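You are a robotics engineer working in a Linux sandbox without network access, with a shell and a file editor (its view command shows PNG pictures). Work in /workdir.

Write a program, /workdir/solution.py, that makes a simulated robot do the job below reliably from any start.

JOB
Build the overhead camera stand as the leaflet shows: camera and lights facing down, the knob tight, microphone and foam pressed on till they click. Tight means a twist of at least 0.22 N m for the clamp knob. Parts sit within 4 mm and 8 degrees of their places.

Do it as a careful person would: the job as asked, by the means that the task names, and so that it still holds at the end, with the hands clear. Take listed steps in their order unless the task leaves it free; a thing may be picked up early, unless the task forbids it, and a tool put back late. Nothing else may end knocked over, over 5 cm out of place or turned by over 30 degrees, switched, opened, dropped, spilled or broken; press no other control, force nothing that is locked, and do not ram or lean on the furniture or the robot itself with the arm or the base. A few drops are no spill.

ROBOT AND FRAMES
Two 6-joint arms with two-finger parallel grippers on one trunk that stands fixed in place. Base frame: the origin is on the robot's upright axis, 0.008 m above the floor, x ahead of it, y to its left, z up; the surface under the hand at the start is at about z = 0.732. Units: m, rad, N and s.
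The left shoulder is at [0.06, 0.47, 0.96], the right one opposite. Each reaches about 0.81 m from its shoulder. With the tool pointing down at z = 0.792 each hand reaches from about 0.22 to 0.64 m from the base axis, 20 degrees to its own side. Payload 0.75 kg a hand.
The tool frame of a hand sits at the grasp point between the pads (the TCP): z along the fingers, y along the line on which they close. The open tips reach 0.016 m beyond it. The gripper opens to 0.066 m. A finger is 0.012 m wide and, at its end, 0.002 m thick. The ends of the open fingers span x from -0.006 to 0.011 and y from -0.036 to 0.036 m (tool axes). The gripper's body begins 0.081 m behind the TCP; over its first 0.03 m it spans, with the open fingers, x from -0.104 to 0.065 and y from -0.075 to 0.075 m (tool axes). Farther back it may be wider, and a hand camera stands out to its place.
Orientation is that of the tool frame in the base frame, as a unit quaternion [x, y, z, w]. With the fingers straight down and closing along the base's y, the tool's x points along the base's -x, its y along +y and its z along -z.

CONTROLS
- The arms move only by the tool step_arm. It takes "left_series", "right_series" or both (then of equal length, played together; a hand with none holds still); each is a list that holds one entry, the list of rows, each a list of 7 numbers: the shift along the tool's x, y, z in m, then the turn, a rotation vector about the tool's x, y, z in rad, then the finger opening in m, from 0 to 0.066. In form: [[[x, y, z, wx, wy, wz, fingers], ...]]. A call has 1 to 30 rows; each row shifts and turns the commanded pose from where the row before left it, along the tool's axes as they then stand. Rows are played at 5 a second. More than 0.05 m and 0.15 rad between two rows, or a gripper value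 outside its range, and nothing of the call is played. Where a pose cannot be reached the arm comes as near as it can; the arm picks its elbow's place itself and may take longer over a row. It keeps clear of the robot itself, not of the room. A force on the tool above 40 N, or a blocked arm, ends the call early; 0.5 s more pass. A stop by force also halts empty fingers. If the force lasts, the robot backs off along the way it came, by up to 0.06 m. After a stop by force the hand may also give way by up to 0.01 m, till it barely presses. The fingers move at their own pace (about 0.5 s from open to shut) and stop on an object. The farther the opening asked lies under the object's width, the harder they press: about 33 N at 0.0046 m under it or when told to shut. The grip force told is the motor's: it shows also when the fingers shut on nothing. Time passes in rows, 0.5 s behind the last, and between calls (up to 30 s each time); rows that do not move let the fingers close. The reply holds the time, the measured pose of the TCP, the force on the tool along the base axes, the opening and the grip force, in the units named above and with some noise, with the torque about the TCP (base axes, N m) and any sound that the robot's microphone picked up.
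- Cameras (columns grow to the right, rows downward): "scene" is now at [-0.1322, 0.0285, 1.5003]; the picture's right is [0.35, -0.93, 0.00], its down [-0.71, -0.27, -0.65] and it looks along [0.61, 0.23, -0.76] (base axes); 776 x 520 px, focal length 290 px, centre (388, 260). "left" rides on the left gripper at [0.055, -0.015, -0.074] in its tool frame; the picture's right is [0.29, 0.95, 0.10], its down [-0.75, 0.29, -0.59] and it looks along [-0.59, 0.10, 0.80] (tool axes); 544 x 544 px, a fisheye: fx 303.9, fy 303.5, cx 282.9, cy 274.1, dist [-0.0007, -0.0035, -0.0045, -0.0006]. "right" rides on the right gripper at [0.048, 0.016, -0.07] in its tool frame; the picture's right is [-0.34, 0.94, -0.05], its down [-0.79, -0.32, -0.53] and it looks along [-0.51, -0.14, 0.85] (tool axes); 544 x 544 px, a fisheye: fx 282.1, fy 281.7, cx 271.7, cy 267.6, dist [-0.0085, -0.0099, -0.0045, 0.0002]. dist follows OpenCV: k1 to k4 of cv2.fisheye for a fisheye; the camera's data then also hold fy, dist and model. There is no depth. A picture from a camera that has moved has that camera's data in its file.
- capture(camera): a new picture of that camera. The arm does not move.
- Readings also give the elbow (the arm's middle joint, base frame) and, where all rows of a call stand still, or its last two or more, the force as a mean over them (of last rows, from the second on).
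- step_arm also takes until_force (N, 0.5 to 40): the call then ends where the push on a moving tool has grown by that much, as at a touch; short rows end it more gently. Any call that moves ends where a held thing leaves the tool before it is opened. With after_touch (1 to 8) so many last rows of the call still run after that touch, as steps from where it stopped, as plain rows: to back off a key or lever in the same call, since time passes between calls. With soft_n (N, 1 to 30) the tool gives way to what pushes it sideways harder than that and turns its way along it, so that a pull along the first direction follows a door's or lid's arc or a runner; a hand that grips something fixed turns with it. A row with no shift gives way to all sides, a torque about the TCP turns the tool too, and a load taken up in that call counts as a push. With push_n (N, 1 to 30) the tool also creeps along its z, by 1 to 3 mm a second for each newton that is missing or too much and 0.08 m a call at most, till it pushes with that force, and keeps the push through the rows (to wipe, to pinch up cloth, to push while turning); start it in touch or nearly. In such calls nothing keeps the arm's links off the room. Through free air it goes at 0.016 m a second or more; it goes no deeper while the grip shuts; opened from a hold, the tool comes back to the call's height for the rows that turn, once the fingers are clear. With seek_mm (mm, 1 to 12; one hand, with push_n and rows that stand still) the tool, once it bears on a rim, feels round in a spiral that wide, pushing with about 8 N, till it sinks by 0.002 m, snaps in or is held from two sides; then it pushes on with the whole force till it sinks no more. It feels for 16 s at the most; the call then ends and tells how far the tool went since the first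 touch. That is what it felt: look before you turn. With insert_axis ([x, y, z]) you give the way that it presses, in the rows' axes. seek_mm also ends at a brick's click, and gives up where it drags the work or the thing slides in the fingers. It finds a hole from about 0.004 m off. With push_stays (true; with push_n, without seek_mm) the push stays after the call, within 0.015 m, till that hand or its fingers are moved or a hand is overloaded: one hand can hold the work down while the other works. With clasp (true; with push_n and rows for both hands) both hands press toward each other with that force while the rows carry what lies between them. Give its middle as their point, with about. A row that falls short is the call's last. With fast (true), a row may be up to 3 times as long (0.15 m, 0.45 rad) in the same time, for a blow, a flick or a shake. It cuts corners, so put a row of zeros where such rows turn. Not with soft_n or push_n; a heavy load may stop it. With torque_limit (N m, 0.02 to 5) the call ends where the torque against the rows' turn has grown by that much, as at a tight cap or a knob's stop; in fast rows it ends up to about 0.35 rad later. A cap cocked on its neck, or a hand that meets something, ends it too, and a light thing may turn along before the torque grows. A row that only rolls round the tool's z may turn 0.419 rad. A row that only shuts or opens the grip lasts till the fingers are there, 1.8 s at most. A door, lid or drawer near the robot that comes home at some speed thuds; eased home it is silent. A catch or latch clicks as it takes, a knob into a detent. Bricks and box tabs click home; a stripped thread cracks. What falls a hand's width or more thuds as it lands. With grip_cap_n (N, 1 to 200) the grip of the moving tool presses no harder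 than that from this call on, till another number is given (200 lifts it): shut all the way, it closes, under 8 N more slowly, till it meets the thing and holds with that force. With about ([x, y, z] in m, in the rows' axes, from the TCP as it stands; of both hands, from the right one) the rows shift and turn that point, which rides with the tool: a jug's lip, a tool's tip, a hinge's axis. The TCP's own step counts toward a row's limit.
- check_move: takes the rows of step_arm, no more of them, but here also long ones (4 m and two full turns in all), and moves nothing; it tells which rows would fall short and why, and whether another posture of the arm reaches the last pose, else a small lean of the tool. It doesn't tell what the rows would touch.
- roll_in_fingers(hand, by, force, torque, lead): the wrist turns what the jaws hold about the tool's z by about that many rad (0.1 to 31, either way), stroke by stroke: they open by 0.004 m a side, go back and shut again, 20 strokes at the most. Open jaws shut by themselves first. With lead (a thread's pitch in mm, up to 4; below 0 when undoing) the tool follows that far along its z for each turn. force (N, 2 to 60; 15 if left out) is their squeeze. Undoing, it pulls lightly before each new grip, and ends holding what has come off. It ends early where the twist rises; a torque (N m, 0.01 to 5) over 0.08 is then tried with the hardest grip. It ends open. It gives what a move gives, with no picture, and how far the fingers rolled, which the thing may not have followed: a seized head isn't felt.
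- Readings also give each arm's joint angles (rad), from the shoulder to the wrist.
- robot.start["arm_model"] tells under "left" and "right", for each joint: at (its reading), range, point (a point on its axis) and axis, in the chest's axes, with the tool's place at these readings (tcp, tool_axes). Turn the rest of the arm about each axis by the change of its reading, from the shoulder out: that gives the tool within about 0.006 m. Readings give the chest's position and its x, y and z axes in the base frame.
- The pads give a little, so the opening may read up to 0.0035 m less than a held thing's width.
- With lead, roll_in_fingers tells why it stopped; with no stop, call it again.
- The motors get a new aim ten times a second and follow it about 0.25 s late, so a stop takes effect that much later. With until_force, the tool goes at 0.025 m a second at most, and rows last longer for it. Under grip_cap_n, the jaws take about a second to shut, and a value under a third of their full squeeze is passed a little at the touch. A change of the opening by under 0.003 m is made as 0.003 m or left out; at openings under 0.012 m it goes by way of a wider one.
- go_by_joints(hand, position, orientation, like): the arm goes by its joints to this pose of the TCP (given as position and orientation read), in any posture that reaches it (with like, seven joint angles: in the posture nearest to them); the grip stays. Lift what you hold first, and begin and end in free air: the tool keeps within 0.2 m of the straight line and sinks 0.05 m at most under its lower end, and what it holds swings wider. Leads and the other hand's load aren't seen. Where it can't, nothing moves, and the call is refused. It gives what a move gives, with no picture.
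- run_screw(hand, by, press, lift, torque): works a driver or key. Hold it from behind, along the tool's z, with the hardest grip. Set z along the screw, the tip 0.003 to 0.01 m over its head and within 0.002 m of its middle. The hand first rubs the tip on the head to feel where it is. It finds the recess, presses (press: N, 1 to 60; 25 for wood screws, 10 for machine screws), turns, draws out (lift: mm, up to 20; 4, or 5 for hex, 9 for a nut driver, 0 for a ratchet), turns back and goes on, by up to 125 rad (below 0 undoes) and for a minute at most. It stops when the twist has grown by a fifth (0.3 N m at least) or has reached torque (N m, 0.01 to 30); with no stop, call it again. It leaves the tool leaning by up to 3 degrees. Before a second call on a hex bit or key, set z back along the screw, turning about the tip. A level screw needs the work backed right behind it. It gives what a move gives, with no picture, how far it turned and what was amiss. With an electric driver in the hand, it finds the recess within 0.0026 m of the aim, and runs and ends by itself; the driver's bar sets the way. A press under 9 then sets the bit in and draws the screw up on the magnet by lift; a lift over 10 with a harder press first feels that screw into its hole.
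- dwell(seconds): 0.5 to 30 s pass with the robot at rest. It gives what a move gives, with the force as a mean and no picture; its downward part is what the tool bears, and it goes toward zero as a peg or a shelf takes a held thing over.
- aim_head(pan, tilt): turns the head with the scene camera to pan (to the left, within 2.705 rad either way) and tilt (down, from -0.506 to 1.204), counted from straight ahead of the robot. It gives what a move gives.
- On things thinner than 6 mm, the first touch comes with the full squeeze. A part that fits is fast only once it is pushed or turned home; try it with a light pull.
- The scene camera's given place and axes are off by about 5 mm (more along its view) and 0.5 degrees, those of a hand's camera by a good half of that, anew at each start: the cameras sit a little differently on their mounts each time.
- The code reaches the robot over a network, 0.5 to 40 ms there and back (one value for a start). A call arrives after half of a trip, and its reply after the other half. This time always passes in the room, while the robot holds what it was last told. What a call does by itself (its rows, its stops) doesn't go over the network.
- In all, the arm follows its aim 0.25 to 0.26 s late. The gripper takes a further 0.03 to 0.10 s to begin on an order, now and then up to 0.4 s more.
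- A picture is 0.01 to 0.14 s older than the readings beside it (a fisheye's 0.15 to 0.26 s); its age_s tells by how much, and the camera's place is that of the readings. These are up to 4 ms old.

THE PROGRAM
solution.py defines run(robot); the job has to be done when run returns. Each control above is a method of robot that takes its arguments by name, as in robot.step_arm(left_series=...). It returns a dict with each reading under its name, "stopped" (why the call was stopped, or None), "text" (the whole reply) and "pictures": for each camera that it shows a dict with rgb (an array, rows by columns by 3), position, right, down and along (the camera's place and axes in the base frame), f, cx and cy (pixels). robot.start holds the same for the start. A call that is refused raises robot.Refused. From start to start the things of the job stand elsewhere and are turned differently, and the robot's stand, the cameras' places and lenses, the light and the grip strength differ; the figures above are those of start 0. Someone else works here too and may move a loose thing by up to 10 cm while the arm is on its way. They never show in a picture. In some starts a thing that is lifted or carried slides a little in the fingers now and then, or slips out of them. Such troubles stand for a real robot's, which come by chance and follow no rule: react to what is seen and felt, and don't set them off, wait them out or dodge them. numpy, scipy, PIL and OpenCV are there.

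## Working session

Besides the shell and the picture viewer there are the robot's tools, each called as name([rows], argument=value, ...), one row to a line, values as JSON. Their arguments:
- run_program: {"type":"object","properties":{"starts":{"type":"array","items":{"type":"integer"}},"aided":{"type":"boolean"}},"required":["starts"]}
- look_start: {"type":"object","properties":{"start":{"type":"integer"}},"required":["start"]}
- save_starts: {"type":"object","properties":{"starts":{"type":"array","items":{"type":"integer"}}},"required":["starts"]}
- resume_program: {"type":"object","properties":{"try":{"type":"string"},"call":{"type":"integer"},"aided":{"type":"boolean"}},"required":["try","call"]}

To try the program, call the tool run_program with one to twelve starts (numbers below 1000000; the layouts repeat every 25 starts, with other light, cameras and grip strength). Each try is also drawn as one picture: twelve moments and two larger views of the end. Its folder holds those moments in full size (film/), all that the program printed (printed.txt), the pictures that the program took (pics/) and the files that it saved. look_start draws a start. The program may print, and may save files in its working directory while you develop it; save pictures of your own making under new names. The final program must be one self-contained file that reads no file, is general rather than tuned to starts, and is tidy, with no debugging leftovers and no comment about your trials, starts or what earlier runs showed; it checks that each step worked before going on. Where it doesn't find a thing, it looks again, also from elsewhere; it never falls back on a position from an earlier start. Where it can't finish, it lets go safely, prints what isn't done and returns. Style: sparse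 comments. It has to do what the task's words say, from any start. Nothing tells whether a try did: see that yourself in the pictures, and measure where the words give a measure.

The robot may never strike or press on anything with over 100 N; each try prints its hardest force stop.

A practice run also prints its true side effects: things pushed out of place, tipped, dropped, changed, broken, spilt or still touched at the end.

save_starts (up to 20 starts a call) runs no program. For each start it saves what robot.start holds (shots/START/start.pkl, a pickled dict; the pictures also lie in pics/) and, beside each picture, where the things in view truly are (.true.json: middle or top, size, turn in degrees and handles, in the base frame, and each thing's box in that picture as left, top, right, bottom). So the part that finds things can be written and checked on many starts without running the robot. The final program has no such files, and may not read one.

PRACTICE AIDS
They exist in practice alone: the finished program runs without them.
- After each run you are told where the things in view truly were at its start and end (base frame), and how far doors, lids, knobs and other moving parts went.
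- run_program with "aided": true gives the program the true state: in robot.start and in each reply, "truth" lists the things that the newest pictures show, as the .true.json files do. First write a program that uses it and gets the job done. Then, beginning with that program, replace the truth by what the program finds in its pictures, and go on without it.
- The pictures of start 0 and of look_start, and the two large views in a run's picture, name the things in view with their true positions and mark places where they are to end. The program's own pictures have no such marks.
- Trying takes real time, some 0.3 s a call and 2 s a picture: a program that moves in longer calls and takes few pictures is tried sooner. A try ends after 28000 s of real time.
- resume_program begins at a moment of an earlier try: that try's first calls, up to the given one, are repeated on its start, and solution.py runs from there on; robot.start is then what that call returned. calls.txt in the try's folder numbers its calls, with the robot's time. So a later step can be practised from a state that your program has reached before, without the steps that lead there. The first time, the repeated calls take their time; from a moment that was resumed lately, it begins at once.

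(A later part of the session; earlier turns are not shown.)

```bash
cd /workdir && cat src/e_arm.py src/f_world.py
```

```text
# ---------------------------------------------------------------- arms

AXES = (2, 1, 1, 2, 1, 2)
LINKS = np.array([(0, 0, 0), (0, 0, 0), (0.05955, 0, 0.3), (0, 0, 0.3), (0, 0, 0), (0, 0, 0), (0, 0, 0.1998)])
LOWEST = np.array([-3.04, -1.8, 0.42, -3.04, -1.8, -3.04])
HIGHEST = np.array([3.04, 1.2, 3.0, 3.04, 2.17, 3.04])
DOWN = pose(np.diag([-1.0, 1, -1]))
WIDEST = 0.066
JERKINESS = np.array([1.0, 1.3, 2.2, 0.9, 1.3, 1.2]) * 1e-3
STICKINESS = np.array([6.5, 11, 7.5, 3, 3.5, 5]) * 1e-3


def chain(root, q):
    """The frames of the six joints and of the tool."""
    frames = [root]
    for j, axis in enumerate(AXES):
        frames.append(frames[-1] @ moved(turn(axis, q[..., j]), LINKS[j]))
    return frames[1:] + [frames[-1] @ pose(p=LINKS[6])]


def solve_chain(T):
    """Joint angles for tool poses given from the shoulder: [..., wrist bent down or up, joint]."""
    upper, fore, kink = norm(LINKS[2]), norm(LINKS[3]), np.arctan2(LINKS[2, 0], LINKS[2, 2])
    wrist = apply(T, -LINKS[6])
    cosine = ((wrist ** 2).sum(-1) - upper ** 2 - fore ** 2) / (2 * upper * fore)
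    bend = np.arccos(np.clip(cosine, -1, 1))
    q0, q2 = heading(wrist), bend + kink
    q1 = (np.arctan2(norm(wrist[..., :2], axis=-1), wrist[..., 2]) - kink
          - np.arctan2(fore * np.sin(bend), upper + fore * np.cos(bend)))
    M = turn(1, -q1 - q2) @ turn(2, -q0) @ T
    q = np.stack([q0, q1, q2, heading(M[..., 2]), np.arccos(np.clip(M[..., 2, 2], -1, 1)),
                  np.arctan2(M[..., 2, 1], -M[..., 2, 0])], -1)
    return np.stack([q, wrap(q * [1, 1, 1, 1, -1, 1] + [0, 0, 0, np.pi, 0, np.pi])], -2)


def strain(q):
    """How awkward a posture is; infinite where the arm can't work in it."""
    room = np.minimum(q - LOWEST, HIGHEST - q).min(-1)
    cost = (np.maximum(0.9 - q[..., 2], 0) / 0.3) ** 2 + (np.maximum(0.55 - abs(q[..., 4]), 0) / 0.2) ** 2
    cost = cost + (np.maximum(0.2 - room, 0) / 0.12) ** 2 + (q[..., 3] / 2.2) ** 4
    return np.where((room > 0.04) & (abs(q[..., 4]) > 0.18), cost, np.inf)


class Arm:
    def __init__(self, robot, name, side):
        self.robot, self.name, self.side = robot, name, side
        self.shoulder = pose(p=[0.06, 0.47 * side, 0.96])
        self.home = np.array([-0.1 * side, -0.45, 1.85, 0, 1.5, 0])
        self.read(robot.start)
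        self.command, self.opening = self.q.copy(), WIDEST
        self.rated_mount = inv(self.rated(self.q)) @ camera_pose(robot.start["pictures"][name])
        self.offsets = np.zeros(6)
        self.root, self.slack, self.mount = self.shoulder.copy(), np.eye(4), self.rated_mount.copy()
        self.play = np.c_[np.array([0, 12, 10, 0, 4, 0]) * 1e-3, STICKINESS]    # each joint's sag and dead band
        self.play_doubt = np.tile(np.diag([4e-3, 1.5e-3]) ** 2, (6, 1, 1))
        self.held, self.white = None, np.ones(3)

    def read(self, reply):
        q = np.array(reply[self.name + "_joint angles"])[[0, 1, 3, 4, 5, 6]]
        self.q = q * [-self.side, 1, 1, -self.side, 1, -self.side]
        self.width, self.force = reply[self.name + "_width"], np.array(reply[self.name + "_wrist_force"])
        self.reply = reply

    def rated(self, q):
        return chain(self.shoulder, q)[-1]

    def frames(self, q):
        frames = chain(self.root, q + self.offsets)
        return frames[:-1] + [frames[-1] @ self.slack]

    @property
    def pose(self):
        return self.frames(self.q)[-1]

    def eye(self, q):
        return self.frames(q)[-1] @ self.mount

    def postures(self, T):
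        return solve_chain(inv(self.root) @ T @ inv(self.slack)) - self.offsets

    def joints(self, T, near):
        both = self.postures(T)
        both = near + wrap(both - near)
        return both[abs(both - near).sum(1).argmin()]

    def twists(self, point):
        """How each joint shifts a point of the hand and turns it, in the base's axes."""
        return np.array([np.r_[np.cross(F[:3, a], point - F[:3, 3]), F[:3, a]]
                         for F, a in zip(self.frames(self.q), AXES)]).T

    def line(self, q, T, pitch=0.01):
        """The joint angles along the straight way from posture q to pose T."""
        start = self.frames(q)[-1]
        d = gap(start, T)
        count = int(np.ceil(max(norm(d[:3]) / pitch, norm(d[3:]) / min(0.1, 8 * pitch), 1e-3)))
        path = [q]
        for k in range(count):
            path.append(self.joints(start @ step(d * (k + 1) / count), path[-1]))

    def send(self, commands, opening=None, **options):
        self.opening = self.opening if opening is None else float(np.clip(opening, 0, WIDEST))
        poses = self.rated(np.vstack([self.command, commands]))
        rows = [gap(A, B).tolist() + [self.opening] for A, B in zip(poses, poses[1:])]
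        for first in range(0, len(rows), 30):
            self.read(self.robot.step_arm(**{self.name + "_series": [rows[first:first + 30]]}, **options))
            self.command = commands[:first + 30][-1].copy()
            if self.reply["stopped"] or "out of reach" in self.reply["text"]:
                reason = self.reply["stopped"] or "out of reach"
                self.resync()
                raise Trouble(f"the {self.name} arm stopped: {reason}")

    def resync(self):
        """Gives the arm an aim that is known again, after a call that moved it on its own."""
        self.command = self.q - self.play[:, 0]
        T = self.rated(self.command)
        like = np.insert(self.command * [-self.side, 1, 1, -self.side, 1, -self.side], 2, 0)
        try:
            self.read(self.robot.go_by_joints(hand=self.name, position=T[:3, 3].tolist(), like=like.tolist(),
                                              orientation=Rotation.from_matrix(T[:3, :3]).as_quat().tolist()))
        except self.robot.Refused:
            self.play_doubt[:, 0, 0] += 0.01 ** 2

    def set_fingers(self, opening, force=200):
        self.send(np.array([self.command] * 2), opening, grip_cap_n=force)

    def travel(self, stops, speed=1.0):
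        """Moves briskly through joint postures."""
        stops = np.vstack([self.command, np.array(stops) - self.play[:, 0]])
        fine = np.vstack([np.linspace(a, b, 40, endpoint=False) for a, b in zip(stops, stops[1:])] + [stops[-1]])
        T = self.rated(fine)
        D = inv(T[:-1]) @ T[1:]
        effort = np.max([norm(D[:, :3, 3], axis=1) / 0.045, norm(rotvec(D[:, :3, :3]), axis=1) / 0.14,
                         abs(np.diff(fine, axis=0)).max(1) / 0.2], 0)
        along = np.r_[0, np.cumsum(effort / speed + 1e-9)]
        count = int(along[-1] + 3)
        pace = np.minimum(1, np.minimum(np.arange(count) / 2 + 0.5, np.arange(count)[::-1] / 3 + 1 / 6))
        marks = np.cumsum(pace) / pace.sum() * along[-1]
        self.play_doubt[:, 0, 0] = np.maximum(self.play_doubt[:, 0, 0], 3e-3 ** 2)
        self.send(np.array([np.interp(marks, along, joint) for joint in fine.T]).T)

    def follow(self, path, free=True):
        """Plays a slow joint path, leading each joint by its friction. In free air the friction is learned."""
        if (path[1:] < LOWEST - 0.01).any() or (path[1:] > HIGHEST + 0.01).any():
            raise Trouble(f"the {self.name} arm can't reach there")
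        before, ways = self.q, []
        for k in range(len(path) - 1):
            ahead = path[k + 1:] - path[k]
            first = ahead[(abs(ahead) > 7e-4).argmax(0), range(6)]
            ways.append(np.where(abs(first) > 7e-4, np.sign(first), ways[-1] if ways else 0))
        ways = np.array([0.8 * ways[0]] + ways)
        self.send(path - self.play[:, 0] + ways * self.play[:, 1])
        for j in np.flatnonzero(ways[-1] * free):
            way, stuck = ways[-1, j], abs(self.q[j] - before[j]) < 7e-4
            P, h = self.play_doubt[j], np.array([1, -way])
            P[0, 0] += (1.2e-3 if stuck else 0.7e-3) ** 2
            gain = P @ h / (h @ P @ h + JERKINESS[j] ** 2)
            self.play[j] += gain * np.clip(self.q[j] - path[-1, j] - stuck * way * 5e-4, -0.012, 0.012)
            P -= np.outer(gain, h @ P)

    def glide(self, T, speed=0.05, free=True):
        path = self.line(self.q, T, speed / 5)
        self.follow(np.vstack([path[:-1], 0.25 * path[-2] + 0.75 * path[-1], path[-1]]), free)

    def error(self, T, point):
        """The shift of a point of the hand and the turn that would bring the tool to T, in the base's axes."""
        now = self.pose
        return np.r_[apply(T, point) - apply(now, point), rotvec(T[:3, :3] @ now[:3, :3].T)]

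    def settle(self, T, point, across, up, twist, tries=8):
        """Nudges the fewest and finest joints that bring a point of the hand within the tolerances."""
        weight = 1 / np.array([across, across, up, twist, twist, twist])
        for _ in range(tries):
            error = self.error(T, point) * weight
            if max(norm(error[:2]), abs(error[2]), norm(error[3:])) < 1:
                return True
            J = self.twists(apply(self.pose, point)) * weight[:, None]
            choices = []
            for used in list(itertools.product((0, 1), repeat=6))[1:]:
                A = J * used
                dq = np.linalg.solve(A.T @ A + np.eye(6) / 0.05 ** 2, A.T @ error)
                dq = np.sign(dq) * np.maximum(abs(dq), 1e-3) * used
                choices.append((((error - J @ dq) ** 2).sum() + ((A * JERKINESS) ** 2).sum(), dq))
            dq = min(choices, key=lambda choice: choice[0])[1]
            self.follow(np.linspace(self.q, self.q + dq, 2 + int(abs(dq).max() / 0.015)))
        return False


# ---------------------------------------------------------------- what is known

class Thing:
    def __init__(self, name, kind):
        self.name, self.kind = name, kind
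        self.parent, self.local, self.shape, self.size = None, None, None, 1.0

    @property
    def known(self):
        return self.local is not None

    @property
    def pose(self):
        return self.local if self.parent is None else self.parent.pose @ self.local

    @property
    def middle(self):
        return apply(self.pose, self.shape.middle)

    @property
    def twins(self):
        """The turns of the part that make no difference."""
        centre = pose(p=self.shape.middle * Z)
        return centre @ self.kind.twins @ inv(centre)

    def rests(self):
        """The rotations in which the part can lie, the steadiest first."""
        pieces = self.shape.corners
        centre = np.average([piece.mean(0) for piece in pieces], 0, [ConvexHull(piece).volume for piece in pieces])
        planes = np.unique(ConvexHull(self.shape.points).equations.round(6), axis=0)
        heights = -(planes[:, :3] @ centre + planes[:, 3])
        steady = (depth_in([planes], centre + heights[:, None] * planes[:, :3]) > -1e-5) & (heights < 3 * heights.min())
        ups = []
        for up in -planes[steady, :3][np.argsort(heights[steady])]:
            if all(angle(self.kind.twins[:, :3, :3] @ up, other).min() > 0.3 for other in ups):
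                ups.append(up)
        return [swing(up, Z) for up in ups] if self.kind.seat else [np.eye(3)]

    def around(self, point, R):
        """The pose with this rotation that has the part's middle at the point."""
        return pose(R, point - R @ self.shape.middle)

    def rides_on(self, other):
        return self is other or self.parent is other or isinstance(self.parent, Thing) and self.parent.rides_on(other)


def doubt_of(shift, spin):
    return np.diag(np.r_[np.broadcast_to(shift, 3), np.broadcast_to(spin, 3)] ** 2)


SLACK = doubt_of(0.6 * MM, 0.0025)


class World:
    """A Kalman filter over the arms' errors, the kit's scale and the things' poses on their parents."""

    def __init__(self, robot, arms, things):
        self.robot, self.arms, self.things, self.head = robot, arms, things, Head()
        keys = [(arm, field) for arm in arms for field in ("offsets", "root", "slack", "mount")]
        keys += [(self.head, "mount")] + [(thing, "local") for thing in things]
        self.slot = {key: slice(6 * i + 1, 6 * i + 7) for i, key in enumerate(keys)}
        self.P = np.zeros((6 * len(keys) + 1,) * 2)
        self.P[0, 0] = 0.03 ** 2
        self.scale, self.drawn_scale, self.table_height = 0.97, None, 0.74
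        self.add((self.head, "mount"), doubt_of([0.005, 0.005, 0.01], 0.009))
        self.last_seen = {arm: arm.q for arm in arms}
        for arm in arms:
            self.add((arm, "offsets"), doubt_of([0.02, 0.01, 0.012], [0.045, 0.035, 0.03]))
            self.add((arm, "root"), doubt_of(1.5 * MM, 0.002))
            self.add((arm, "slack"), SLACK)
            self.add((arm, "mount"), doubt_of(2.6 * MM, 0.006))
        self.redraw()

    def add(self, key, doubt):
        self.P[self.slot[key], self.slot[key]] += doubt

    def redraw(self):
        self.drawn_scale = self.scale
        for thing in self.things:
            thing.shape = Shape(self.scale * thing.size, thing.kind.pitch)
            thing.kind.draw(thing.shape)
            thing.shape.finish()

    def put(self, thing, T, doubt, parent=None):
        """Forgets what was known of a thing and starts from pose T."""
        for arm in self.arms:
            arm.held = thing if arm is parent else None if arm.held is thing else arm.held
        thing.parent, thing.local = parent, T if parent is None else inv(parent.pose) @ T
        slot = self.slot[thing, "local"]
        self.P[slot], self.P[:, slot] = 0, 0
        self.loosen(thing, doubt)

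    def loosen(self, thing, doubt, pivot=None):
        A = adjoint(pose(p=thing.shape.middle if pivot is None else pivot))
        self.add((thing, "local"), A @ doubt @ A.T)

    def effect(self, owner, frame):
        """How the state moves an arm's tool or a thing, as a step in the axes of frame."""
        J, back = np.zeros((6, len(self.P))), inv(frame)
        while isinstance(owner, Thing):
            J[:, self.slot[owner, "local"]] = adjoint(back @ owner.pose)
            owner = owner.parent
        if owner in self.arms:
            frames = owner.frames(owner.q)
            J[:, self.slot[owner, "offsets"]] = np.array([adjoint(back @ F)[:, 3 + a] for F, a in zip(frames, AXES)]).T
            J[:, self.slot[owner, "root"]] = adjoint(back @ owner.root)
            J[:, self.slot[owner, "slack"]] = adjoint(back @ frames[-1])
        return J

    def capture(self, arm):
        picture = self.robot.capture(camera=arm.name)["pictures"][arm.name]
        if arm is self.head:
            arm.mount = camera_pose(picture) if arm.mount is None else arm.mount
            return View(picture, arm)
        finer = solve_chain(inv(arm.shoulder) @ camera_pose(picture) @ inv(arm.rated_mount))
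        finer = finer[abs(finer - arm.q).max(1).argmin()]
        if abs(finer - arm.q).max() < 0.02:
            arm.q = finer
        kept = np.exp(-norm((arm.q - self.last_seen[arm]) * [2, 2, 2, 1, 1, 1]))
        slot = self.slot[arm, "slack"]
        self.P[slot] *= kept
        self.P[:, slot] *= kept
        self.P[slot, slot] += (1 - kept ** 2) * SLACK
        arm.slack, self.last_seen[arm] = step(kept * gap(np.eye(4), arm.slack)), arm.q
        return View(picture, arm)

    def solids(self, leave_out=()):
        return [s for t in self.things if t.known and t not in leave_out
                for s in placed(t.shape.solids, t.pose)]

    def obscure(self, view, thing):
        """Tells the view what may hide the thing."""
        others = [s for arm in self.arms if arm is not view.camera for s in arm_solids(arm, arm.q)]
        view.blockers = view.fingers + placed(self.solids([thing]) + others, inv(view.pose))

    def expect(self, view, thing):
        """Where a fresh view should show the thing, how that depends on the state, and its covariance."""
        T, camera = thing.pose, view.pose
        M = inv(camera) @ T
        J = self.effect(thing, T) - self.effect(view.camera, T)
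        J[:, self.slot[view.camera, "mount"]] = -adjoint(inv(M))
        J[:3, 0] = inv(M)[:3, 3]
        M[:3, 3] *= self.drawn_scale / self.scale
        self.obscure(view, thing)
        return M, J, J @ self.P @ J.T + doubt_of(0.02 * MM, 1e-4)

    def match(self, view, thing):
        M, _, S = self.expect(view, thing)
        e, _, normal = view.edges(thing.shape, M)
        if len(e) < 6:
            return Match(M)
        slopes = view.slopes(M, e[:, :3], normal)[1]
        spread = np.sqrt(np.percentile(((slopes @ S) * slopes).sum(1), 85))
        tries = [(M, (3, 2, 2))]
        if spread > 1:
            tries.append((M, (7, 4, 3, 2)))
        if spread > 2.5:
            start = view.slide(thing.shape, M, int(min(3 * spread, 60))).M
            tries += [(start, (4, 3, 2)), (start, (11, 7, 4, 3, 2))]
        matches = [view.fit(thing.shape, start, M, S, reaches) for start, reaches in tries]
        for match in matches:
            d = gap(M, match.M)
            match.surprise = d @ np.linalg.solve(S, d)
        return max(matches, key=lambda match: match.score * min(1, match.count / len(e)) - 0.002 * match.surprise)

    def absorb(self, view, thing, match):
        M, J, S = self.expect(view, thing)
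        self.update(J, S, gap(M, match.M), match.information)

    def update(self, J, S, change, information):
        gain = self.P @ J.T @ np.linalg.inv(S)
        self.P -= gain @ (S - np.linalg.inv(np.linalg.inv(S) + information)) @ gain.T
        self.P = (self.P + self.P.T) / 2
        dx = gain @ change
        self.scale *= 1 + dx[0]
        for (owner, field), slot in self.slot.items():
            value = getattr(owner, field)
            if value is not None:
                setattr(owner, field, value + dx[slot] if field == "offsets" else value @ step(dx[slot]))
        if abs(self.scale / self.drawn_scale - 1) > 0.002:
            self.redraw()

    def sight_fingers(self, view):
        """Corrects the camera's place on its hand by the look of the fingers."""
        arm, shape = view.camera, finger_shape(view.camera.width)
        M, J = inv(arm.mount), np.zeros((6, len(self.P)))
        J[:, self.slot[arm, "mount"]] = -adjoint(arm.mount)
        S = J @ self.P @ J.T + doubt_of(0.1 * MM, 0.001)
        view.blockers = []
        match = max((view.fit(shape, start, M, S, reaches) for start in (M, view.slide(shape, M, 30).M)
                     for reaches in ((4, 3, 2), (16, 10, 6, 3, 2))), key=lambda match: match.score)
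        view.blockers = view.fingers
        if match.score > 0.4:
            self.update(J, S, gap(M, match.M), match.information / 4)
        return match


def arm_solids(arm, q):
    """The arm's hand and forearm as convex solids in the base frame."""
    frames = arm.frames(q)
    hand, forearm = finger_shape(arm.width), Shape(1)
    for limits in (((-22, 22), (-75, 75), (-108, -80)), ((20, 66), (-26, 26), (-98, -62)),
                   ((-104, -20), (-22, 22), (-140, -96)), ((-30, 30), (-30, 30), (-230, -108))):
        hand.solid(list(itertools.product(*limits)))
    forearm.solid(list(itertools.product((-30, 30), (-30, 30), (-30, 300))))
    return placed(hand.solids, frames[-1]) + placed(forearm.solids, frames[2])
```

```bash
cd /workdir && cat src/g_space.py src/h_plan.py src/i_find.py
```

```text
# ---------------------------------------------------------------- free space

def hand_balls(opening):
    """Balls that cover the hand, as rows of centre and radius in the tool's frame."""
    finger = []
    for z in (15.6, 11, 5, -2, -10, -19, -30):
        u = (16 - z) / 46
        finger += [(x, y, z, 0.4 + 1.5 * u) for x in np.linspace(-1.3 - 16 * u, 8.4 + 9 * u, 3)
                   for y in (0.4 + 4 * u, 1.6 + 20 * u)]
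    finger += [(x, 14, z, 15) for x in (-12, 2, 17) for z in (-46, -66)]
    balls = [(x, k * (y + opening / MM / 2), z, r) for x, y, z, r in finger for k in (-1, 1)]
    balls += [(x, y, -95, 20) for x in (-10, 10) for y in range(-63, 64, 21)]
    balls += [(x, y, z, r) for x, z, r in ((53, -76, 18), (33, -88, 16), (-86, -115, 24), (-52, -125, 24))
              for y in (-12, 12)]
    balls += [(0, 0, z, 38) for z in (-130, -165, -200)]
    return np.array(balls) * MM


def load_balls(thing, local):
    points = thing.shape.edges[:, :3]
    points = points[np.unique((points / 0.008).round(), axis=0, return_index=True)[1]]
    return np.c_[apply(local, points), np.full(len(points), 2 * MM)]


def slab(x, y, z):
    return np.unique(ConvexHull(list(itertools.product(x, y, z))).equations.round(7), axis=0)


ROOM = [slab((-0.4, 0.2), (-0.8, 0.8), (0, 0.92)), slab((-1, 2), (0.78, 1), (0, 2))]
LEVERS = np.array([3, 3, 3, 1, 1, 0.7])
LIFTS = np.array([(0, -a, b, 0, (a - b) / 2, 0) for a, b in ((0.12, 0), (0.25, 0), (0.3, 0.3), (0.45, 0.15), (0.75, 0.4))])


class Space:
    """What one arm has to keep clear of just now."""

    def __init__(self, world, arm, leave_out=(), alone=False):
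        self.arm, self.floor = arm, world.table_height
        self.groups = [(t.middle, t.shape.radius, placed(t.shape.solids, t.pose)) for t in world.things
                       if t.known and not t.rides_on(arm) and t not in leave_out]
        self.groups.append((np.zeros(3), 9, ROOM))
        for other in world.arms:
            if other is not arm and not alone:
                self.groups.append((other.frames(other.q)[3][:3, 3], 0.32, arm_solids(other, other.q)))

    def clearance(self, centres, radii, worth=1):
        points = centres.reshape(-1, 3)
        room = np.minimum(points[:, 2] - self.floor, 0.1)
        for middle, radius, solids in self.groups:
            near = np.flatnonzero(((points - middle) ** 2).sum(1) < (radius + 0.065) ** 2)
            for some in np.array_split(near, 1 + len(near) // 8000) if len(near) else ():
                room[some] = np.minimum(room[some], -depth_in(solids, points[some]))
        return ((room.reshape(centres.shape[:-1]) - radii) * worth).min(-1)

    def around_hand(self, T, opening):
        """The hand's clearance, that of its bulky parts counting for less."""
        balls = hand_balls(opening)
        return self.clearance(apply(T, balls[:, :3]), balls[:, 3], np.where(balls[:, 3] > 0.01, 0.3, 1))

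    def around_arm(self, q):
        """The clearance of the hand, its load and the forearm in each posture."""
        arm = self.arm
        frames, balls = arm.frames(q), hand_balls(arm.width)
        if arm.held:
            balls = np.vstack([balls, load_balls(arm.held, arm.held.local)])
        forearm = apply(frames[2], np.outer(np.linspace(0.05, 0.27, 5), Z))
        return np.minimum(self.clearance(apply(frames[-1], balls[:, :3]), balls[:, 3]), self.clearance(forearm, 0.04))

    def route(self, goal, margin=0.028):
        """Joint postures that lead to the goal through free space."""
        arm, start = self.arm, self.arm.q
        ends = self.around_arm(np.array([start, goal]))
        ends = np.minimum(0.65 * ends, ends - 4e-5 / margin)

        def is_free(a, b):
            q = np.linspace(a, b, 2 + int(norm((b - a) * LEVERS) / 0.08))
            away = norm((q[:, None] - [start, goal]) * LEVERS, axis=2)
            return (self.around_arm(q) > np.minimum((ends + 1.5 * margin * np.maximum(away - 0.25, 0)).min(1), margin)).all()

        stops = [start, goal]
        for q in (start, goal):
            T = arm.frames(q)[-1]
            backed = [arm.joints(moved(T, up * Z - back * T[:3, 2]), q)
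                      for back, up in ((0.04, 0), (0.09, 0), (0.15, 0), (0, 0.04), (0, 0.1), (0.05, 0.05))]
            stops += backed + [p + lift for p in (q, backed[1]) for lift in LIFTS]
        for u in (0.25, 0.5, 0.75):
            between = start + u * (goal - start)
            stops += [between + lift for lift in LIFTS] + [np.r_[arm.home[:3], between[3:]]]
        stops = np.vstack([stops[:2], np.clip(stops[2:], LOWEST + 0.05, HIGHEST - 0.05)])
        lengths = norm((stops[:, None] - stops) * LEVERS, axis=2)
        queue, reached = [(0, 0, [0])], set()
        while queue:
            _, gone, way = heapq.heappop(queue)
            if way[-1] in reached or len(way) > 1 and not is_free(*stops[way[-2:]]):
                continue
            if way[-1] == 1:
                return stops[way[1:]]
            reached.add(way[-1])
            for i, length in enumerate(gone + 0.3 + lengths[way[-1]]):
                heapq.heappush(queue, (length + lengths[i, 1], length, way + [i]))
        if margin > 0.005:
            return self.route(goal, margin / 2.5)
        raise Trouble(f"no free way for the {self.arm.name} arm")

    def lookouts(self, point, distance, elevation=55 * DEG, bearing=None):
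        """Postures from which the hand's camera sees a point, the best first."""
        arm = self.arm
        outward = heading(point - arm.shoulder[:3, 3])
        far, high, side, roll, lean = (a.ravel() for a in np.meshgrid(
            distance * np.array([1, 1.25, 1.6, 2.1]), np.arange(10, 86, 15) * DEG, np.arange(-80, 81, 20) * DEG,
            np.array([0, -50, 50, -100, 100, -150, 150]) * DEG, np.array([12, 24]) * DEG))
        T = turn(2, outward + side) @ turn(1, high - np.pi / 2) @ DOWN
        eyes = point - far[:, None] * T[:, :3, 2]
        T = T @ turn(2, roll) @ turn(1, lean)
        T = moved(T, eyes - apply(T, arm.mount[:3, 3]))
        q = arm.postures(T)
        cost = 4 * np.log(far / distance) + ((high - elevation) / 0.4) ** 2
        cost += (side / 1.5) ** 2 if bearing is None else (wrap(outward + side - bearing) / 0.4) ** 2
        cost = (cost[:, None] + 0.5 * strain(q) + 0.35 * abs(q - arm.q).max(-1)).ravel()
        order = np.argsort(cost)[:np.isfinite(cost).sum()]
        solids = [s for middle, radius, group in self.groups for s in group if depth_in([s], point[None])[0] < -0.02]
        for some in np.array_split(order, 1 + len(order) // 30) if len(order) else ():
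            postures = q.reshape(-1, 6)[some]
            yield from postures[(self.around_arm(postures) > 0.025) & ~hidden(solids, point, eyes[some // 2], 4 * MM)]


# ---------------------------------------------------------------- grasps

OPEN_BY, HOVER = 0.014, 0.022


class Grasp:
    """The tool's pose in a part's frame, with the part's width between the fingers."""

    def __init__(self, T, width, cost=0.0):
        self.T, self.width, self.cost = T, width, cost


def grasps_of(thing, scale):
    grasps = []
    for rank, (middle, axis, width, beyond) in enumerate(thing.kind.grips):
        for y in (axis, -axis)[:1 + thing.kind.sides % 2]:
            upright = pose(np.c_[np.cross(y, -Z), y, -Z], np.array(middle) * scale * MM)
            grasps += [Grasp(upright @ turn(1, lean) @ pose(p=np.array([-3.5, 0, beyond - 16]) * MM),
                             width * scale * MM, 0.5 * rank) for lean in np.arange(-180, 180, 7.5) * DEG]
    return grasps


class Place:
    """A pose of a part, with what it costs each arm to have it there in each grasp."""

    def __init__(self, thing, T, rise=0.0, drop=0.0, cost=0.0):
        self.thing, self.T, self.rise, self.drop, self.cost = thing, T, rise, drop, cost
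        self.poses = T @ thing.twins

    def rate(self, arm, grasps):
        """Costs by grasp, twin and wrist posture, leaving obstacles aside."""
        tools = self.poses @ np.array([grasp.T for grasp in grasps])[:, None]
        lean = angle(tools[..., :3, 2], -Z)
        low = apply(self.T, self.thing.shape.points)[:, 2].min()
        usable = lean < np.where(tools[..., 2, 3] - low > 0.07, 95 * DEG, (95 if self.rise else 57) * DEG)
        cost = np.full(lean.shape + (2,), np.inf)
        T = tools[usable]
        q, above = arm.postures(T), arm.postures(moved(T, (self.rise + HOVER) * Z))
        cost[usable] = (np.maximum(strain(q), 0.7 * strain(above)) + (lean[usable, None] / (32 * DEG)) ** 2
                        + np.where(abs(q - above).max(-1) < 1, 0, np.inf))
        return cost

    def crowding(self, space, grasp, twins):
        """What the obstacles add to those costs."""
        tools = moved(self.poses[twins] @ grasp.T, self.drop * Z)
        opening = min(grasp.width + OPEN_BY, WIDEST)
        room = np.minimum(space.around_hand(tools, opening), space.around_hand(tools, grasp.width))
        backed = [tools @ pose(p=-back * Z) for back in (0.015, 0.045)]
        for T in backed + [moved(tools, u * (self.rise + HOVER) * Z) for u in (0.5, 1)]:
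            room = np.minimum(room, space.around_hand(T, opening))
        return np.where(room > 0, 3 * np.exp(-np.maximum(room, 0) / (2 * MM)), np.inf)


def fits_hand(thing, grasp):
    for opening in (grasp.width + 1.5 * MM, min(grasp.width + OPEN_BY, WIDEST)):
        balls = hand_balls(opening)
        if (depth_in(thing.shape.solids, apply(grasp.T, balls[:, :3])) + balls[:, 3]).max() > 0:
            return False
    return True


class Stance:
    """One way of having a part at a place: the arm, its grasp and posture, and the part's pose."""

    def __init__(self, place, arm, grasp, twin, branch, cost):
        self.place, self.arm, self.grasp, self.twin, self.cost = place, arm, grasp, twin, cost
        self.T = place.poses[twin]
        self.q = arm.postures(self.T @ grasp.T)[branch]


class Planner:
    """Finds the cheapest chain of grasps that brings a part to one of its goals, by way of other places."""

    REGRIP = 5.0

    def __init__(self, world, thing, goals, stops=()):
        self.spaces = {arm: Space(world, arm, [thing], alone=True) for arm in world.arms}
        grasps = [grasp for grasp in grasps_of(thing, world.scale) if fits_hand(thing, grasp)]
        self.holder = thing.parent if thing.parent in world.arms else None
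        if self.holder:
            grasps.append(Grasp(inv(thing.local), self.holder.width + 1.5 * MM, np.inf))
        self.holds = list(itertools.product(world.arms, grasps))
        self.places = [*goals, *stops] + ([] if self.holder else [Place(thing, thing.pose)])
        self.goals = len(goals)
        self.tables = [np.concatenate([place.rate(arm, grasps) for arm in world.arms]) for place in self.places]
        self.best = np.array([table.min((1, 2)) for table in self.tables])
        self.checked = set()

    def chain(self):
        """The cheapest list of (place, hold) by the present costs."""
        extra = np.array([place.cost for place in self.places])
        taking = self.best + [grasp.cost for _, grasp in self.holds]
        remaining = np.where(np.arange(len(self.places)) < self.goals, extra, np.inf)
        for _ in range(4):
            holding = (self.best + remaining[:, None]).min(0)
            remaining[self.goals:] = (extra + self.REGRIP + (taking + holding).min(1))[self.goals:]
        holding = (self.best + remaining[:, None]).min(0)
        links, place = [], len(self.places) - 1
        if self.holder:
            hold = max(i for i, (arm, _) in enumerate(self.holds) if arm is self.holder)
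            place, total = (self.best[:, hold] + remaining).argmin(), holding[hold]
            links.append((place, hold))
        else:
            total = remaining[place] - self.REGRIP
        while np.isfinite(total) and place >= self.goals:
            hold = (taking[place] + holding).argmin()
            links.append((place, hold))
            place = (self.best[:, hold] + remaining).argmin()
            links.append((place, hold))
        return links, total

    def solve(self):
        while True:
            links, self.total = self.chain()
            if not np.isfinite(self.total):
                raise Trouble(f"no grasp brings the {self.places[0].thing.name} to its place")
            if self.checked.issuperset(links):
                return [Stance(self.places[p], *self.holds[h], *divmod(self.tables[p][h].argmin(), 2), self.best[p, h])
                        for p, h in links]
            for p, h in set(links) - self.checked:
                (arm, grasp), costs = self.holds[h], self.tables[p][h]
                twins = np.flatnonzero(np.isfinite(costs).any(1))
                costs[twins] += self.places[p].crowding(self.spaces[arm], grasp, twins)[:, None]
                self.best[p, h] = costs.min()
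                self.checked.add((p, h))


# ---------------------------------------------------------------- finding things

CELL = 0.003
CHART = np.stack(np.meshgrid(np.arange(0.17, 0.9, CELL), np.arange(-0.72, 0.72, CELL), 0), -1)[:, :, 0]


def hints(world, view, thing, most=4):
    """Places on the table where the picture has a patch of the thing's colour and size, the likeliest first."""
    shape, R = thing.shape, thing.rests[0]
    points = CHART + (world.table_height + 0.018) * Z
    P = apply(inv(view.pose), points.reshape(-1, 3)).reshape(points.shape)
    uv = view.project(P)
    seen = view.inside(uv) & (P[..., 2] > 0)
    chart = view.sample(uv, view.tints[..., thing.kind.colours].sum(2), cv2.INTER_LINEAR).clip(0, 1) * seen
    world.obscure(view, thing)
    covered = np.zeros(chart.shape, np.uint8)
    covered[::2, ::2] = cv2.dilate(chart, np.ones((3, 3)))[::2, ::2] > 0.15
    covered[covered > 0] = hidden(view.blockers, np.zeros(3), P[covered > 0], 1.5 * MM)
    chart *= 1 - cv2.dilate(covered, np.ones((3, 3)))
    half = int(shape.radius / CELL) + 5
    best = np.zeros(chart.shape, np.float32)
    for S in spins(24 if shape.radius > 0.05 else 3):
        figure = np.zeros((2 * half + 1,) * 2, np.float32)
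        for piece in shape.corners:
            outline = ((piece - shape.middle) @ (S[:2, :3] @ R).T / CELL + half).round().astype(np.int32)
            cv2.fillConvexPoly(figure, cv2.convexHull(outline), 1)
        rim = cv2.dilate(figure, np.ones((11, 11))) - cv2.dilate(figure, np.ones((5, 5)))
        best = np.maximum(best, cv2.filter2D(chart, -1, figure / figure.sum() - 1.5 * rim / rim.sum()))
    found = []
    while len(found) < most and best.max() > 0.12:
        row, column = divmod(best.argmax(), best.shape[1])
        found.append((best.max(), points[row, column]))
        cv2.circle(best, (int(column), int(row)), half - 3, 0, -1)
    return found


def lying(thing, point):
    """The ways in which a thing may lie around a point."""
    count = 60 if thing.shape.radius > 0.05 else 24
    for R in thing.rests:
        alike = (thing.kind.sides or count) if abs(R[2, 2]) > 0.999 else 1
        yield from thing.around(point, spins(count)[:count // alike, :3, :3] @ R)


def search(world, view, thing, seeds, reach, doubt=doubt_of(6 * MM, 0.2)):
    """The best match near any of the seed poses, which may be off by reach."""
    world.obscure(view, thing)
    shape, seeds = thing.shape, inv(view.pose) @ np.array(list(seeds))
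    pixel = norm(apply(seeds[0], shape.middle)) / view.focal[0]
    blur = 2 if shape.radius > 45 * pixel and view.lens is not None else 1
    A = adjoint(pose(p=shape.middle))

    def refine(starts):
        matches = [view.fit(shape, M, M, A @ doubt @ A.T, reaches) for M in starts for reaches in ((4, 3, 2), (9, 6, 3, 2))]
        for match in matches:
            match.score *= min(1, 1.8 * match.count / (1 + len(shape.seen_from(inv(match.M)[:3, 3]))))
        return max(matches, key=lambda match: match.score)

    slid = sorted((view.slide(shape, M, int(min(reach / pixel, 100)), blur) for M in seeds), key=lambda match: -match.score)
    best = refine(match.M for match in slid[:5])
    if 0.25 < best.score < 0.62 and thing.kind.seat:
        middle = apply(best.M, shape.middle)
        best = refine([best.M] + [turned(best.M, rot(0.45 * axis), middle) for axis in spins(6)[:, :3, 0]])
    return best
```

```bash
cd /workdir && cat dev/dbg.py dev/replay.py dev/resume.py dev/lib.py dev/data.py dev/mont.py dev/an19.py
```

```text
# ---- development only
import pickle, time, os
cv2.setNumThreads(1)
np.set_printoptions(suppress=True, linewidth=200, precision=2)
_n = [0]
def _draw(v, items, size=480, crop=True):
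    k = 2; im = cv2.resize(v.rgb[..., ::-1], None, fx=k, fy=k, interpolation=cv2.INTER_CUBIC); im = (255 * (im / 255.) ** .7).astype('u1')
    al = np.vstack([(uv + .5) * k - .5 for uv in items] + [np.zeros((0, 2))])
    if crop and len(al): c = (al.min(0) + al.max(0)) / 2; r = (al.max(0) - al.min(0)).max() / 2 + 50
    else: c = np.array(im.shape[1::-1]) / 2; r = c.max()
    z = size / 2 / r
    im = cv2.warpAffine(im, np.array([[z, 0, size / 2 - z * c[0]], [0, z, size / 2 - z * c[1]]]), (size, size))
    for u in (al - c) * z + size / 2: cv2.circle(im, (int(u[0] * 16), int(u[1] * 16)), 10, (0, 255, 0), -1, cv2.LINE_AA, 4)
    return im
def _save(v, items, tag, **k):
    os.makedirs('dbg', exist_ok=True); _n[0] += 1
    im = _draw(v, items, **k); cv2.putText(im, '%d %s' % (_n[0], tag), (4, 16), 0, .5, (0, 255, 255), 1, cv2.LINE_AA)
    cv2.imwrite('dbg/%04d.jpg' % _n[0], im); return _n[0]
_lf = []
def log(*a):
    if not _lf: _lf.append(open('log.txt', 'w'))
    print(*a, file=_lf[0], flush=True)
class Recorder:
    def __init__(s, robot):
        s._r = robot; s.start = robot.start; s.Refused = robot.Refused; s._f = open('rec.pkl', 'wb'); s._put('start', {}, robot.start)
    def _put(s, name, k, r):
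        if isinstance(r, dict): r = dict(r, pictures={c: {a: b for a, b in p.items() if a != 'rgb'} for c, p in r.get('pictures', {}).items()})
        pickle.dump((name, k, r), s._f); s._f.flush()
    def __getattr__(s, name):
        def call(**k):
            try: r = getattr(s._r, name)(**k)
            except s.Refused as e: s._put(name, k, str(e)); log('REFUSED', name, e); raise
            s._put(name, k, r); return r
        return call
import os
os.environ['OPENBLAS_NUM_THREADS']='1'
import sys,pickle,glob,cv2,numpy as np,traceback
def load(d):
    out=[];f=open(d+'/rec.pkl','rb')
    while 1:
        try: out.append(pickle.load(f))
        except Exception: return out
class End(BaseException): pass
class Replay:
    class Refused(Exception): pass
    def __init__(s,d,stop=1e9,dirs=None):
        s.d=d;s.rec=load(d);s.i=0;s.stop=stop;s.pics={c:[f for x in dirs or [d] for f in sorted(glob.glob(x+'/pics/*_%s.png'%c),key=lambda f:int(os.path.basename(f).split('_')[0]))] for c in('left','right','scene')};s.start=s._next('start')
    def _next(s,name):
        if s.i>=min(len(s.rec),s.stop) or s.rec[s.i][0]!=name: raise End('call %d %s'%(s.i,name))
        _,k,r=s.rec[s.i];s.i+=1
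        if isinstance(r,str): raise s.Refused(r)
        return dict(r,pictures={c:dict(p,rgb=cv2.imread(s.pics[c].pop(0))[...,::-1].copy()) for c,p in r['pictures'].items()})
    def __getattr__(s,name): return lambda **k:s._next(name)
def replay(name,code=None,stop=1e9):
    d=sorted(glob.glob('/workdir/runs/'+name))[-1];os.makedirs('/workdir/runs/replay',exist_ok=True);os.chdir('/workdir/runs/replay')
    f=code or d+'/solution.py';G={};exec(compile(open(f).read(),f,'exec'),G);F={}
    try: G['run'](Replay(d,stop))
    except BaseException as e:
        print(repr(e))
        for fr,_ in traceback.walk_tb(e.__traceback__): F[fr.f_code.co_name]=fr.f_locals
    return G,F
import sys
class Resume:
    def __init__(s,robot,name,n):
        sys.path.insert(0,'/workdir/dev');import replay
        s._p=replay.Replay('/workdir/runs/'+name[-1],dirs=['/workdir/runs/'+x for x in name]);s._p.Refused=robot.Refused;s._r=robot;s._n=n;s.start=s._p.start;s.Refused=robot.Refused
    def __getattr__(s,name): return getattr(s._p if s._p.i<=s._n else s._r,name)
import os
os.environ['OPENBLAS_NUM_THREADS']='1'
import glob,pickle,sys,json,time
exec(compile(''.join(open(f).read() for f in sorted(glob.glob('/workdir/src/[a-z]_*.py'))),'src','exec'))
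np.set_printoptions(suppress=True,linewidth=200,precision=2);cv2.setNumThreads(1)
def plot(series,name='/workdir/tmp/a.png',w=1400,h=160,cols=1):
    ims=[]
    for tag,x,*ys in series:
        im=np.full((h,w//cols,3),255,'u1');x=np.asarray(x,float);al=np.concatenate(ys);lo,hi=np.nanpercentile(al,[0.3,99.7]);hi+=1e-9
        f=lambda y:h-6-(np.asarray(y)-lo)/(hi-lo)*(h-22)
        if lo<0<hi: cv2.line(im,(0,int(f(0))),(w,int(f(0))),(200,200,200))
        for y,c in zip(ys,((200,0,0),(0,0,220),(0,150,0),(0,150,200))):
            for u,v in zip((x-x.min())/np.ptp(x)*(w//cols-8)+4,f(y)):
                if np.isfinite(v): cv2.circle(im,(int(u),int(v)),1,c,-1)
        cv2.putText(im,'%s y %.3g..%.3g x %.4g..%.4g'%(tag,lo,hi,x.min(),x.max()),(4,12),0,.4,(0,0,0));im[-1]=0;im[:,-1]=0;ims.append(im)
    while len(ims)%cols: ims.append(ims[0]*0)
    cv2.imwrite(name,np.vstack([np.hstack(ims[i:i+cols]) for i in range(0,len(ims),cols)]))
exec(open('/workdir/dev/lib.py').read())
NAMES={'stand base':'base','post':'post','lamp yoke':'yoke','spacer block':'spacer','boom':'boom','washer':'washer','counterweight':'weight','camera':'camera','puck light':'first light','spare battery':'battery','clamp knob':'knob','microphone':'microphone','foam windshield':'foam'}
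STARTS=[1,7,10,11,14,22,23,24,30,34]
def raw(st): return pickle.load(open('/workdir/runs/016_start%d/views.pkl'%st,'rb'))
def mont(ims,size,name='/workdir/tmp/a.png',tags=None,W=1500):
    ims=[cv2.resize(np.ascontiguousarray(i),size,interpolation=cv2.INTER_AREA) for i in ims];c=min(len(ims),W//size[0])
    for i,t in zip(ims,tags or []): cv2.putText(i,str(t),(3,13),0,.42,(255,255,0),1,cv2.LINE_AA)
    while len(ims)%c: ims.append(ims[0]*0)
    cv2.imwrite(name,np.vstack([np.hstack(ims[i:i+c]) for i in range(0,len(ims),c)])[...,::-1])
class FakeRobot:
    def __init__(s,st): s.start=pickle.load(open('/workdir/runs/016_start%d/rec.pkl'%st,'rb'))[2]
def setup(st):
    d=raw(st);r=FakeRobot(st);arms={n:Arm(r,n,k) for n,k in(('left',1),('right',-1))}
    T={n:Thing(n,KIT[n]) for n in KIT};w=World(r,list(arms.values()),list(T.values()));w.scale=d['scale'];w.redraw()
    for n,a in arms.items(): a.__dict__.update(d['arms'][n]);a.q=a.home
    w.P[:49,:49]=d['P'][:49,:49];w.put(T['base'],d['base'],doubt_of(.001,.003));w.table_height=d['base'][2,3]-.008
    V=[]
    for v in d['views']:
        a=arms[v['arm']];a.q=v['q'];a.width=v['width'];x=View(v['picture'],a);x.tag={'puck':'first light','puck2':'second light'}.get(v['tag'],v['tag']);x.rgb=v['picture']['rgb'];V.append(x);a.q=a.home
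    tr={}
    for t in d['truth']:
        n=NAMES.get(t['name'],t['name']);tr['second light' if n in tr else n]=t
    sys.path.insert(0,'/workdir/dev');import replay
    for _,_,x in replay.load('/workdir/runs/016_start%d'%st):
        for t in x.get('truth',[]):
            if t['name'] not in NAMES: tr[t['name']]=t
    off=T['base'].middle-tr['base']['centre']-1.2*MM*Z
    for t in tr.values():
        if 'centre' in t: t['at']=t['centre']+off
    w.head.mount=camera_pose(d['scene']);sc=View(d['scene'],w.head);sc.rgb=d['scene']['rgb']
    for c,v in((w.head,sc),*[(v.camera,v) for v in V if v.tag=='cal'][::3]):
        x=v.sample(v.spots(T['base'].shape,inv(v.pose)@T['base'].pose)[0][None])[0];c.white=np.median(x/x.mean(1,keepdims=True),0)
    return w,T,V,sc,tr
def crop(v,items,size=150,pad=14):
    al=np.vstack(items);c=(al.min(0)+al.max(0))/2;r=np.ptp(al,axis=0).max()/2+pad;z=size/2/r
    im=cv2.warpAffine((255*(v.rgb/255.)**.75).astype('u1'),np.array([[z,0,size/2-z*c[0]],[0,z,size/2-z*c[1]]]),(size,size),flags=cv2.INTER_CUBIC)
    for u in (al-c)*z+size/2: cv2.circle(im,(int(u[0]*16),int(u[1]*16)),4,(0,255,0),-1,cv2.LINE_AA,4)
    return im
import sys,cv2,numpy as np,glob
d=glob.glob('/workdir/runs/'+sys.argv[1])[-1];size=int(sys.argv[2]);ims=[]
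for a in sys.argv[3:]:
    r=[int(x) for x in a.split('-')]
    for n in range(r[0],r[-1]+1): ims.append(cv2.resize(cv2.imread(d+'/dbg/%04d.jpg'%n),(size,size),interpolation=cv2.INTER_AREA))
c=min(len(ims),1500//size)
while len(ims)%c: ims.append(ims[0]*0)
cv2.imwrite('/workdir/tmp/a.png',np.vstack([np.hstack(ims[i:i+c]) for i in range(0,len(ims),c)]))
exec(open('/workdir/dev/data.py').read())
ims=[]
for st in STARTS:
    w,T,V,sc,tr=setup(st);t0=time.time();b=T['base'];true=b.pose;b.local=None;z=w.table_height;w.table_height=.74;wh=w.head.white;w.head.white=np.ones(3)
    H=hints(w,sc,b);m=search(w,sc,b,lying(b,H[0][1]+.025*Z),.03,doubt_of(.01,[.01,.01,.1]));print(st,[round(float(h[0]),2) for h in H],'%.2f'%m.score,gap(true,sc.pose@m.M)*1e3,'%.1fs'%(time.time()-t0))
    w.table_height=z;b.local=true;w.head.white=wh;del sc.tints;w.absorb(sc,b,w.match(sc,b));E=[]
    l=T['leaflet'];m=search(w,sc,l,[moved(turn(2,a*DEG),[x,0,z]) for a in range(-114,-65,8) for x in(.64,.7,.76)],.3,doubt_of(.04,[.003,.003,.1]));P=sc.pose@m.M;eye=sc.pose[:3,3];k=(z-eye[2])/(P[2,3]-eye[2]);t=tr['camera stand leaflet']
    P[:3,3]=eye+k*(P[:3,3]-eye);l.size=k;E.append(sc.edges(l.shape,m.M)[1]);w.redraw();w.put(l,P,doubt_of(.005,.01));print('   leaflet %.2f size %.3f/%.3f'%(m.score,k*w.scale,t['size'][0]/.427),(l.middle-t['at'])*1e3,'%.1f'%(heading(P[:3,0])/DEG-t['yaw']),end='')
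    o=T['board'];m=search(w,sc,o,[moved(turn(2,a*DEG),[b.middle[0]+.05,b.middle[1],true[2,3]]) for a in np.arange(-108,-71,1.5)],.1,doubt_of([.01,.01,.001],[.003,.003,.03]));P=sc.pose@m.M;t=tr['camera stand board'];E.append(sc.edges(o.shape,m.M)[1])
    print('  board %.2f'%m.score,(P[:3,3]-t['at'])*1e3,'%.1f'%(heading(P[:3,0])/DEG-t['yaw']),'%.1fs'%(time.time()-t0));ims.append(crop(sc,E,500,4)[70:430]);r=[]
    for n,th in T.items():
        if th.kind.seat and n in tr:
            H=hints(w,sc,th,10);d=[norm(h[1][:2]-tr[n]['at'][:2]) for h in H];i=np.argmin(d+[.03]);r.append('%s %s'%(n[:4],'%d/%d %.2f %.0f'%(i,len(H),H[i][0],d[i]*1e3) if i<len(H) else 'MISS'))
    print('   ',' | '.join(r),'%.1fs'%(time.time()-t0))
mont(ims[:9],(500,360))
```

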